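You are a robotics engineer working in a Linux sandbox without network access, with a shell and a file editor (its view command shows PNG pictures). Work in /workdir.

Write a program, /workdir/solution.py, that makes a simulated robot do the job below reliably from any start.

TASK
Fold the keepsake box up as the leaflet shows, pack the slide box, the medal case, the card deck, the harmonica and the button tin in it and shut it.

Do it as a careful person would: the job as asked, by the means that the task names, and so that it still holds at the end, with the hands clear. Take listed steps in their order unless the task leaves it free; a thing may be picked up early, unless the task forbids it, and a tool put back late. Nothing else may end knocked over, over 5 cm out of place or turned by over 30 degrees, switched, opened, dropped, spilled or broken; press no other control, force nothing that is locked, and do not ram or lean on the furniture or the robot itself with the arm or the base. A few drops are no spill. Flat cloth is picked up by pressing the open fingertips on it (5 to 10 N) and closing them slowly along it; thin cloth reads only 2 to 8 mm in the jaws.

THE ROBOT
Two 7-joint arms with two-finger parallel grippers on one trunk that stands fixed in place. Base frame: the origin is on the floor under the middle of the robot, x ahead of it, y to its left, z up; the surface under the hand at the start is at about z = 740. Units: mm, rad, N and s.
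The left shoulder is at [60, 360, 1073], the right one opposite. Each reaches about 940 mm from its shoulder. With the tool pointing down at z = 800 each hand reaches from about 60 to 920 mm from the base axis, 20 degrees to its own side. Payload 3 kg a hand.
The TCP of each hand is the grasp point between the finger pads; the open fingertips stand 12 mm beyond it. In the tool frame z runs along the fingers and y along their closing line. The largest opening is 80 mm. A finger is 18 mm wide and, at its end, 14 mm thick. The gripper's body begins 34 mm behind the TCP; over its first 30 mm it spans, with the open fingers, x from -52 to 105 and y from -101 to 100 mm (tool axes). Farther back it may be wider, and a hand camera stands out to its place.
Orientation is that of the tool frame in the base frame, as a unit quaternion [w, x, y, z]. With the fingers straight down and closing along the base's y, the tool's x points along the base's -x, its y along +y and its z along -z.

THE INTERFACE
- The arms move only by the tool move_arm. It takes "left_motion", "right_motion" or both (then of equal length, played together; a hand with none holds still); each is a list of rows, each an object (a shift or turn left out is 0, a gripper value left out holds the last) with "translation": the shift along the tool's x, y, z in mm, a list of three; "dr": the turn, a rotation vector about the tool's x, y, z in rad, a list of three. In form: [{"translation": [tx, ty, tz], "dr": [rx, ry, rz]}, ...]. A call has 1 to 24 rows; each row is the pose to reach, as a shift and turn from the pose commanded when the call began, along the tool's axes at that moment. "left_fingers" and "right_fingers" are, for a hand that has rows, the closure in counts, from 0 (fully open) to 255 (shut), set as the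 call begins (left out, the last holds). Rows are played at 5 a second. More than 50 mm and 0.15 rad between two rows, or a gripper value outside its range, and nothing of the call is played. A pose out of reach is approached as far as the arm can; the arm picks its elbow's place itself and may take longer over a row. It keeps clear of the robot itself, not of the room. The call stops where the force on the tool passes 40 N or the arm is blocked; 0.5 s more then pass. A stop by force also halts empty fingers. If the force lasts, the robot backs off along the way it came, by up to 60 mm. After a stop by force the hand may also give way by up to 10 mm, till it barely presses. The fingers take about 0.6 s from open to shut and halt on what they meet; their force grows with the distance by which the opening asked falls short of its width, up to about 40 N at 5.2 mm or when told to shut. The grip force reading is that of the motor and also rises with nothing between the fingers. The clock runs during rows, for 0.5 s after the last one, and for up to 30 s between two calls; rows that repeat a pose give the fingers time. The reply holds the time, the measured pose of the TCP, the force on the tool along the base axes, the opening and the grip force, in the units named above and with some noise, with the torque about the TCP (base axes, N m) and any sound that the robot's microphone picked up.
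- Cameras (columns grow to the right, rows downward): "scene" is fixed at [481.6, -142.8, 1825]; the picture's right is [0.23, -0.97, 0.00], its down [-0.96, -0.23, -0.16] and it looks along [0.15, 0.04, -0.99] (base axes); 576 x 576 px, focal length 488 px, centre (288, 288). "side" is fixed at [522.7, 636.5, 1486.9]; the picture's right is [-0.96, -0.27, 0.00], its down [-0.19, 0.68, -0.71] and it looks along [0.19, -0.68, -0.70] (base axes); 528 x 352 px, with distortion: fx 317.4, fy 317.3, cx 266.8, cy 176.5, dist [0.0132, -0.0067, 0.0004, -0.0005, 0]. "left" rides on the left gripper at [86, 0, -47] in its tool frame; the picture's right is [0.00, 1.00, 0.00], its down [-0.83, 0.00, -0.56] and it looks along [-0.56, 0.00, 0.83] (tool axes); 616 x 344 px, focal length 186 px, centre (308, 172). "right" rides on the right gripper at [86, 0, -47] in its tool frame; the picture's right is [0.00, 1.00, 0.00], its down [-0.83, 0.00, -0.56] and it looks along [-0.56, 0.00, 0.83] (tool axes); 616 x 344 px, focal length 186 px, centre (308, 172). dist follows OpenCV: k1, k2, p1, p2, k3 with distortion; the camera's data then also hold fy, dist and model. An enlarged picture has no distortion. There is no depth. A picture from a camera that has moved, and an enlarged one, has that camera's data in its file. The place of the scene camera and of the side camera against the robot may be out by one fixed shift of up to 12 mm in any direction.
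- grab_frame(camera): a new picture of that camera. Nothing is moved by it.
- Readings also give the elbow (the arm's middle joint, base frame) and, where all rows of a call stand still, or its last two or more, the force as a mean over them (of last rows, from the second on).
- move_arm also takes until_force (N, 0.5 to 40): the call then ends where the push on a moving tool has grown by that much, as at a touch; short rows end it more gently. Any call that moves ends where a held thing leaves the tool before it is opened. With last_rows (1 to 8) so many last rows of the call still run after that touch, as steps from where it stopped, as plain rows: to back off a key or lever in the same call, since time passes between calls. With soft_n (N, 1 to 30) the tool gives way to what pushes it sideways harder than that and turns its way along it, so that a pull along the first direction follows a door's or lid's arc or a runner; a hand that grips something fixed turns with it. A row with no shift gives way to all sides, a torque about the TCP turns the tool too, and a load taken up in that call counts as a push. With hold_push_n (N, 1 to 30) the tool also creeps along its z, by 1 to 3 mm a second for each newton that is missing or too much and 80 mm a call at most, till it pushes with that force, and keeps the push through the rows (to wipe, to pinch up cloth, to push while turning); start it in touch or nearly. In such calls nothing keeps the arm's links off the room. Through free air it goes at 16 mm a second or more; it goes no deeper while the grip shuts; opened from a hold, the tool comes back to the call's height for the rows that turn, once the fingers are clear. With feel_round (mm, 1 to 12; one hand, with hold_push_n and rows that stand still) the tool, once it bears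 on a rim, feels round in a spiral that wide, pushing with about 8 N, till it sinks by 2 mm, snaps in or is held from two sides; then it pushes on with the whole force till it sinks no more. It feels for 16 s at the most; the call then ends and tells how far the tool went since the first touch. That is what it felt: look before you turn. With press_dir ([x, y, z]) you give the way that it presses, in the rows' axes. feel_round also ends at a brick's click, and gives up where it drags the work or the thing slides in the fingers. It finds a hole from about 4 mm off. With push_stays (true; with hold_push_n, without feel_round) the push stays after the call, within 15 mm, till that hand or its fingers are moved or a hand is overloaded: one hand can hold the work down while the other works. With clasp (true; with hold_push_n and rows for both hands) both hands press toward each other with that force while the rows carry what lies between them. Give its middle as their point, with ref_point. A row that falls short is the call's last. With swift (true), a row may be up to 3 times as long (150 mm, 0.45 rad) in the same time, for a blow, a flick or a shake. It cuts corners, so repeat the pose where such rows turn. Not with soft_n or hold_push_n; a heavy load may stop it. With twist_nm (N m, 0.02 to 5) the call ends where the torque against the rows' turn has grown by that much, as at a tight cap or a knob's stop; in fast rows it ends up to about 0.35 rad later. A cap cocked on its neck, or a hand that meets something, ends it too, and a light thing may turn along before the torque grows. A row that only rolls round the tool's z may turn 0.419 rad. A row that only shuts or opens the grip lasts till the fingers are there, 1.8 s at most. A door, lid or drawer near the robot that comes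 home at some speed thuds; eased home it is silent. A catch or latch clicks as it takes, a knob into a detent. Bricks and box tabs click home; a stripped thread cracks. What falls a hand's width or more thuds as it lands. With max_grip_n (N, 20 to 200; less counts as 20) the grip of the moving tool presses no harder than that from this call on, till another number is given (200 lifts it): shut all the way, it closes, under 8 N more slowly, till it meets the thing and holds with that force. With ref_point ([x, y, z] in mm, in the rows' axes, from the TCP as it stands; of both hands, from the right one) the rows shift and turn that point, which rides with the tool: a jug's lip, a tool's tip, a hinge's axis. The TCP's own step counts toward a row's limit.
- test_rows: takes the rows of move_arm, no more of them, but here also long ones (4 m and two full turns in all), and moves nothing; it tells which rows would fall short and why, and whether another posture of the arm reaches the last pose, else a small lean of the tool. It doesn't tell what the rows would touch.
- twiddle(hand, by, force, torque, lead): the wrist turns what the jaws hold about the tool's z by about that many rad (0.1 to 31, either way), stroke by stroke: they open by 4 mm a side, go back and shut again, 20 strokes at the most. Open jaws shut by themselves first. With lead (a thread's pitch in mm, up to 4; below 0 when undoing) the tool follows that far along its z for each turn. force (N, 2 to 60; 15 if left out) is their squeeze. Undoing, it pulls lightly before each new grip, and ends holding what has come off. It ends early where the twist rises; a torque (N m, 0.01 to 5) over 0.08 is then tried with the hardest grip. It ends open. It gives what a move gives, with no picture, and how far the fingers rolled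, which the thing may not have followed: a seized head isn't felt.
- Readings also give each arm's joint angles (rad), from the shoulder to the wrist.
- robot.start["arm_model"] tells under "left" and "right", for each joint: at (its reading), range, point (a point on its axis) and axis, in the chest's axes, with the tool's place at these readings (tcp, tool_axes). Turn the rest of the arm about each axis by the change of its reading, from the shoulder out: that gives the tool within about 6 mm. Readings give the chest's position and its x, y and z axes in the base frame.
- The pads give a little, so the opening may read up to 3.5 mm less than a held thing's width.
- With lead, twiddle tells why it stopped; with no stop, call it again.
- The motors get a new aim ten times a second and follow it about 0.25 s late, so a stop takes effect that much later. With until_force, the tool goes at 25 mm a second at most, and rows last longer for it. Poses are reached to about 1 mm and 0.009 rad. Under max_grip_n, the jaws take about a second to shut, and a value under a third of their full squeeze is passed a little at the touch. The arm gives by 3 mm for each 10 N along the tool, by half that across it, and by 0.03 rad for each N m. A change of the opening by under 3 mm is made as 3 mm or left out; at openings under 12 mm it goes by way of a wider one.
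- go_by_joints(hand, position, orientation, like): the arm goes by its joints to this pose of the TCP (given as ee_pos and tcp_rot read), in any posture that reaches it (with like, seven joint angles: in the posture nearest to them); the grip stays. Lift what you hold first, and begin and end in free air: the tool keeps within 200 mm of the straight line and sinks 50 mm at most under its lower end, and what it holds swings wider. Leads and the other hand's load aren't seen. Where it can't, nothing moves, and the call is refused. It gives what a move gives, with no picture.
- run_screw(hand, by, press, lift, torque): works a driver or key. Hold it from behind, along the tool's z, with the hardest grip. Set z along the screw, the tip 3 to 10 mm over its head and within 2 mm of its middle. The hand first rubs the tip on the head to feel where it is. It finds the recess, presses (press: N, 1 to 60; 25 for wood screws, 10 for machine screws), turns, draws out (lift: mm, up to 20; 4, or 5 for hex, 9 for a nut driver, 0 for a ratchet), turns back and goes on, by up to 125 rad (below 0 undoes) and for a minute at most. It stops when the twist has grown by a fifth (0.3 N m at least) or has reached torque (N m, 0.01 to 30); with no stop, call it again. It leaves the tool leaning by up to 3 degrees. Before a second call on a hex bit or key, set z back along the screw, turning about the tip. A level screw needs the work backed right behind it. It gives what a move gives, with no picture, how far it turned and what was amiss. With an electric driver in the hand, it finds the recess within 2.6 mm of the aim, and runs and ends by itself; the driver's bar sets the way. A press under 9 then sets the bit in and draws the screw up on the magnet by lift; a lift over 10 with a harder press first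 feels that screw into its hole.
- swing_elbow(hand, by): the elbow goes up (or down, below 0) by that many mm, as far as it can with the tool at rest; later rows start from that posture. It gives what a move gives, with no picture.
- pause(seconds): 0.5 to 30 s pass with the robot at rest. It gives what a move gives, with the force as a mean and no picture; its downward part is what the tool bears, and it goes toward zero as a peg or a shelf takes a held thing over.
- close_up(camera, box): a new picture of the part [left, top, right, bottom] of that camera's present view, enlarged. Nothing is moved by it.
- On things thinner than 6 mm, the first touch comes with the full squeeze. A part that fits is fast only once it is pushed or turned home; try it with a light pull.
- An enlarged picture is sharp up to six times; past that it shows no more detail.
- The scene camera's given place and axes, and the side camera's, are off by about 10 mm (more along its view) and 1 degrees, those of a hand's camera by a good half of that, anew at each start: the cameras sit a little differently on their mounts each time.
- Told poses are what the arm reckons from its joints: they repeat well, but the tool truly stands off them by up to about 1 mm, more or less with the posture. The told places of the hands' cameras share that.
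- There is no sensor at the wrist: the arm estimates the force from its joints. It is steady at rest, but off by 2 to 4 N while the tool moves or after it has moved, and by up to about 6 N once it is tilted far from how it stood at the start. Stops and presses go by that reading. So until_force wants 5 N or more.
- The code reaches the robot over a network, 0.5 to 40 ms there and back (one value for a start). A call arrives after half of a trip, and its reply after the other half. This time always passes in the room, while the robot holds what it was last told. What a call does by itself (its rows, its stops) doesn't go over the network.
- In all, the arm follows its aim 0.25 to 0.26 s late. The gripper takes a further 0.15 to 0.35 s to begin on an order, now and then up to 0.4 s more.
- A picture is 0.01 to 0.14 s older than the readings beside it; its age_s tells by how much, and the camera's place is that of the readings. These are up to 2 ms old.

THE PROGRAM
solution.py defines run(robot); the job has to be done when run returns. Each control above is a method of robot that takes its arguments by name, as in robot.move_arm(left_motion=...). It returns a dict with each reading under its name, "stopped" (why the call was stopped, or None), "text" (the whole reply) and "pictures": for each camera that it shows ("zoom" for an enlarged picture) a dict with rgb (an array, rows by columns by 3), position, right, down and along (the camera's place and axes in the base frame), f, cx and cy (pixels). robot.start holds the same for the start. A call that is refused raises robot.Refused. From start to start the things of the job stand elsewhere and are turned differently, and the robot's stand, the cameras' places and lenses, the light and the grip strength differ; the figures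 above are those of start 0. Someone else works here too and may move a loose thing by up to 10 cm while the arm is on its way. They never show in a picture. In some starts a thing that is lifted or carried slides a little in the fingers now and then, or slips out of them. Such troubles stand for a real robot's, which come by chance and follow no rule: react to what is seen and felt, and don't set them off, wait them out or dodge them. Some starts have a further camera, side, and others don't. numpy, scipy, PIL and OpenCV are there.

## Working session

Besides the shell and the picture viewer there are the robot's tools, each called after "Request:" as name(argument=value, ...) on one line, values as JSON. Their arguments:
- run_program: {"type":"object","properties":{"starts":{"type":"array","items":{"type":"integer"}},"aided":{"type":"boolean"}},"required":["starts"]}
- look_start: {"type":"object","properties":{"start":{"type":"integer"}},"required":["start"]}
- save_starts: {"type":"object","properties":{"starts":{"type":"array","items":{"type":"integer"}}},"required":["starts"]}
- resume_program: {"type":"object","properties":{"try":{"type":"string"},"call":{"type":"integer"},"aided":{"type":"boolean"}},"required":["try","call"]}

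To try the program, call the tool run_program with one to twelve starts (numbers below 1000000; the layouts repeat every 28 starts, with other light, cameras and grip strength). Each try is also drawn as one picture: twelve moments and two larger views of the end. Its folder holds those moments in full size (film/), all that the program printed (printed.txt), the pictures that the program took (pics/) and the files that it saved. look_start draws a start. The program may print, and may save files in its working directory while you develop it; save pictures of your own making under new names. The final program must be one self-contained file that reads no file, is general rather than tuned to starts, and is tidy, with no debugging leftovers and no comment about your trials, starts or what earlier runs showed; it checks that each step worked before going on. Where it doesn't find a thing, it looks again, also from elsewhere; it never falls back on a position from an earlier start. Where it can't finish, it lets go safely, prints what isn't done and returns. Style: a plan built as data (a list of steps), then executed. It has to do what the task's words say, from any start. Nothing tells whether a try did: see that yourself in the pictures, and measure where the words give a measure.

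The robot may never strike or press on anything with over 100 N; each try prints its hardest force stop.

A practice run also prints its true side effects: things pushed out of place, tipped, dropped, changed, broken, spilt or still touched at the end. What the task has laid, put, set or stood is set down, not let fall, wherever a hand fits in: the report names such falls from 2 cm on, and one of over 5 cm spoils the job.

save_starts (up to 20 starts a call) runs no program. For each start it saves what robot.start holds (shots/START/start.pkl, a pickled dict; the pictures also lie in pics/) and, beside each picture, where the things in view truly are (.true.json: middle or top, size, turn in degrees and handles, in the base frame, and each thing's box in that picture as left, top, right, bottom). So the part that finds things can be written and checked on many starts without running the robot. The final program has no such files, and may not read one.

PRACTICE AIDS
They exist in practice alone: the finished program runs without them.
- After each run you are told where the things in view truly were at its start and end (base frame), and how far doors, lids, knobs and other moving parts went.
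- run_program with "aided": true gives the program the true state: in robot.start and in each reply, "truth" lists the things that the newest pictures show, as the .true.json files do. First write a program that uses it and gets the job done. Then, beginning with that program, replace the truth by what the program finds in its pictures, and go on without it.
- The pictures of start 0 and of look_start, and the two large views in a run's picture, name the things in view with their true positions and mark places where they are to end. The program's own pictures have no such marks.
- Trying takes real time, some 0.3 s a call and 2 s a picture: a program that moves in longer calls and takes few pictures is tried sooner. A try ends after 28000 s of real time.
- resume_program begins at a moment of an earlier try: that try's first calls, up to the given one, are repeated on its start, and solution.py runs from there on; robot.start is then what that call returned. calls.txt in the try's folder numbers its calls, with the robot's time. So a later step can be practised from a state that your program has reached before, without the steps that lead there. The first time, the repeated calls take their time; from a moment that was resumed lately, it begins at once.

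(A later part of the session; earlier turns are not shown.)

```bash
cd /workdir; ls; ls dev
```

```text
__pycache__
dev
pics
runs
shots
solution.py
start0
tmp
b.sh
e1.py
e10.py
e11.py
e12.py
e13.py
e14.py
e15.py
e16.py
e17.py
e18.py
e19.py
e2.py
e20.py
e21.py
e22.py
e23.py
e24.py
e25.py
e3.py
e4.py
e5.py
e6.py
e7.py
e8.py
e9.py
fold.py
kin.py
last.sh
lib.py
mont.py
```

```bash
cd /workdir; cat dev/lib.py; cat dev/b.sh dev/last.sh
```

```text
import numpy as np, time
from scipy.spatial.transform import Rotation as Rot
np.set_printoptions(precision=1,suppress=True,linewidth=160)
def rz(a): return Rot.from_euler('z',a,degrees=True).as_matrix()
def rv(axis,a): 
    axis=np.array(axis,float); return Rot.from_rotvec(axis/np.linalg.norm(axis)*np.radians(a)).as_matrix()
DOWN=np.diag([-1.,1.,-1.])
def quat2R(q): return Rot.from_quat([q[1],q[2],q[3],q[0]]).as_matrix()
def R2quat(R):
    q=Rot.from_matrix(R).as_quat(); return [float(q[3]),float(q[0]),float(q[1]),float(q[2])]
HANDS=('left','right')
class Bot:
    def __init__(s,robot):
        s.r=robot; s.last=robot.start; s.cmd={}; s.truth={}; s.n=0; s.strict=True
        s.take(robot.start)
        for h in HANDS: s.cmd[h]=s.pose(h)
    def take(s,r):
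        if 'left_ee_pos' in r: s.last=r
        for t in r.get('truth',[]) or []: s.truth[t['name']]=t
        if r.get('truth'): s.fresh={t['name']:t for t in r['truth']}
        return r
    def call(s,name,**kw):
        s.n+=1
        return s.take(getattr(s.r,name)(**kw))
    def pose(s,h): return np.array(s.last[h+'_ee_pos'],float),quat2R(s.last[h+'_tcp_rot'])
    def force(s,h): return np.array(s.last[h+'_contact_force'],float)
    def gap(s,h): return s.last[h+'_finger_gap']
    def interp(s,paths,step,astep):
        hs=list(paths); cur={h:s.cmd[h] for h in hs}; out={h:[] for h in hs}
        for k in range(len(paths[hs[0]])):
            n=1
            for h in hs:
                p,R=paths[h][k]
                n=max(n,int(np.ceil(np.linalg.norm(p-cur[h][0])/step-1e-6)),int(np.ceil(Rot.from_matrix(cur[h][1].T@R).magnitude()/astep-1e-6)))
            for h in hs:
                p,R=paths[h][k]; p0,R0=cur[h]; w=Rot.from_matrix(R0.T@R).as_rotvec()
                for i in range(1,n+1): out[h].append((p0+(p-p0)*i/n,R0@Rot.from_rotvec(w*i/n).as_matrix()))
                cur[h]=(np.array(p,float),R)
        return out
    def rows(s,h,poses):
        p0,R0=s.cmd[h]
        return [{'translation':[float(v) for v in R0.T@(p-p0)],'dr':[float(v) for v in Rot.from_matrix(R0.T@R).as_rotvec()]} for p,R in poses]
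    def move(s,paths,grip=None,step=45,astep=0.14,**kw):
        paths={h:[(np.array(p,float),R) for p,R in v] for h,v in paths.items()}
        P=s.interp(paths,step,astep); N=len(next(iter(P.values())))
        for i in range(0,N,20):
            a=dict(kw)
            for h in P:
                a[h+'_motion']=s.rows(h,P[h][i:i+20])
                if grip and h in grip: a[h+'_fingers']=int(round(255*(1-grip[h]/80)))
            r=s.call('move_arm',**a)
            for k in range(3):
                if 'held thing left' not in (r['stopped'] or ''): break
                for h in P:
                    s.cmd[h]=s.pose(h); rest=P[h][i:i+20]
                    j=int(np.argmin([np.linalg.norm(p-s.cmd[h][0])+100*np.linalg.norm(R-s.cmd[h][1]) for p,R in rest]))
                    a[h+'_motion']=s.rows(h,rest[j:] if len(P)==1 else rest[-1:]*3)
                r=s.call('move_arm',**a)
            if 'hold_push_n' in kw and not r['stopped']:
                for h in P: s.cmd[h]=P[h][i:i+20][-1]
            elif r['stopped'] or 'soft_n' in kw:
                for h in P: s.cmd[h]=s.pose(h)
                if r['stopped']:
                    if 'until_force' in kw: return r
                    print('  [stop]',s.n,r['stopped'][:110])
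                    if s.strict: raise Fail()
                    return r
            else:
                for h in P:
                    s.cmd[h]=P[h][i:i+20][-1]
                    if any(k.startswith(h) and 'out of reach' in k for k in r):
                        print('  [short]',h,s.pose(h)[0]-s.cmd[h][0],[k+':'+str(v) for k,v in r.items() if k not in s.r.start and 'allow' not in k]); s.cmd[h]=s.pose(h)
        return r
    def rise(s,h,d,gap=None,R=None,**kw):
        p,R0=s.cmd[h]; P=s.interp({h:[(p+np.array(d,float),R0 if R is None else R)]},45,0.14)[h]
        a={h+'_motion':s.rows(h,P+P[-1:])}
        if gap is not None: a[h+'_fingers']=int(round(255*(1-gap/80)))
        r=s.call('move_arm',**a,**kw); s.cmd[h]=s.pose(h)
        if r['stopped']: print('  [stop]',r['stopped'][:110])
        return r
    def go(s,h,p,R=None,gap=None,**kw):
        return s.move({h:[(p,s.cmd[h][1] if R is None else R)]},None if gap is None else {h:gap},**kw)
    def st(s,tag,h):
        p,R=s.pose(h)
        print(f'#{s.n} {tag} {h} p',p,'err',p-s.cmd[h][0],'F',s.force(h),'gap',s.gap(h),'t',s.last['time_s'])
    def A(s,n): return s.fresh.get(n if n.startswith('keep') else 'keepsake box '+n,{}).get('now',float('nan'))
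    def angles(s):
        return {n[13:]:t['now'] for n,t in s.fresh.items() if 'now' in t}
class Box:
    def __init__(s,b):
        t=b.truth['keepsake box']; s.c=np.array([t['centre'][0],t['centre'][1],740.]); s.yaw=t['yaw']; s.R=rz(s.yaw)
    def P(s,x,y,z): return s.c+s.R@np.array([x,y,z],float)
    def loc(s,p): return s.R.T@(np.array(p)-s.c)
    def O(s,a): return s.R@rz(a)@DOWN
def tcp(tip,R): return np.array(tip,float)-12*R[:,2]
def snap(b,cam='side',box=None):
    r=b.call('grab_frame',camera=cam) if box is None else b.call('close_up',camera=cam,box=box)
    t=b.fresh.get('keepsake box',{})
    print(f'#{b.n} snap',t.get('centre'),t.get('yaw'),t.get('tilt'),{k:v for k,v in b.angles().items() if abs(v)>0.4})
    return r
def zoom(b,cam,p,half):
    c=b.r.start['pictures'][cam]; d=np.array(p)-c['position']; z=d@c['along']
    u=c['cx']+c['f']*(d@c['right'])/z; v=c['cy']+c['f']*(d@c['down'])/z; H,W=c['rgb'].shape[:2]
    w=half*c['f']/z; h=w*H/W
    return snap(b,cam,[int(max(0,u-w)),int(max(0,v-h)),int(min(W,u+w)),int(min(H,v+h))])
def ang(b):
    t=b.fresh.get('keepsake box',{})
    return ' '.join(f'{v:.0f}' for v in list(t.get('centre',[]))+[t.get('yaw',0),t.get('tilt',0)])+' | '+' '.join(f"{k.replace('left ','L').replace('right ','R').replace(' ','')}={v:.0f}" for k,v in b.angles().items() if abs(v)>0.4)
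def line(b,tag,h):
    p,R=b.pose(h); print(f'#{b.n} {tag} F',b.force(h),ang(b))
def press(b,h,n=20):
    R=b.cmd[h][1]
    r=b.move({h:[b.cmd[h]]*6},hold_push_n=n,push_stays=True,press_dir=[float(v) for v in R.T@np.array([0,0,-1.])])
    b.st('press',h)
class Hinge:
    def __init__(s,B,o,udir,sign):
        s.o=B.P(o[0],o[1],0); s.u=B.R@np.array([udir[0],udir[1],0.]); s.sign=sign
        y=s.u*sign; z=np.array([0,0,-1.]); s.R0=np.array([np.cross(y,z),y,z]).T
        s.ax=np.cross(s.u,[0,0,1.])
    def R(s,h): return rv(s.ax,h)@s.R0
    def corner(s,g): return np.array([0,-s.sign*(g/2+13.5),11.7])
    def pose(s,D,g,h,z=3):
        R=s.R(h)
        return s.o-s.u*D+np.array([0,0,z])-R@s.corner(g),R
SH={'left':np.array([60,360,1073.]),'right':np.array([60,-360,1073.])}
def vd(b,h,k=0.15):
    d=SH[h]-b.cmd[h][0]; d[2]=0; d=k*d/np.linalg.norm(d)+[0,0,-1.]
    return [float(v) for v in b.cmd[h][1].T@d/np.linalg.norm(d)]
def rep(b,tag,h):
    print(f'#{b.n} {tag} z{b.pose(h)[0][2]-740:.1f} F',np.round(b.force(h)).astype(int),'T',np.round(b.last[h+'_wrist_torque'],1).tolist(),f'g{b.gap(h):.1f} gf{b.last[h+"_finger_force"]:.0f}',ang(b))
def hp(b,h,poses,n=22,gap=None,**kw):
    return b.move({h:poses},None if gap is None else {h:gap},hold_push_n=n,press_dir=vd(b,h),**kw)
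#!/bin/bash
cd /workdir/dev; cat lib.py "$@" > ../solution.py; python3 -m py_compile ../solution.py
#!/bin/bash
ls -d /workdir/runs/* | sort | tail -${1:-1} | head -1
```

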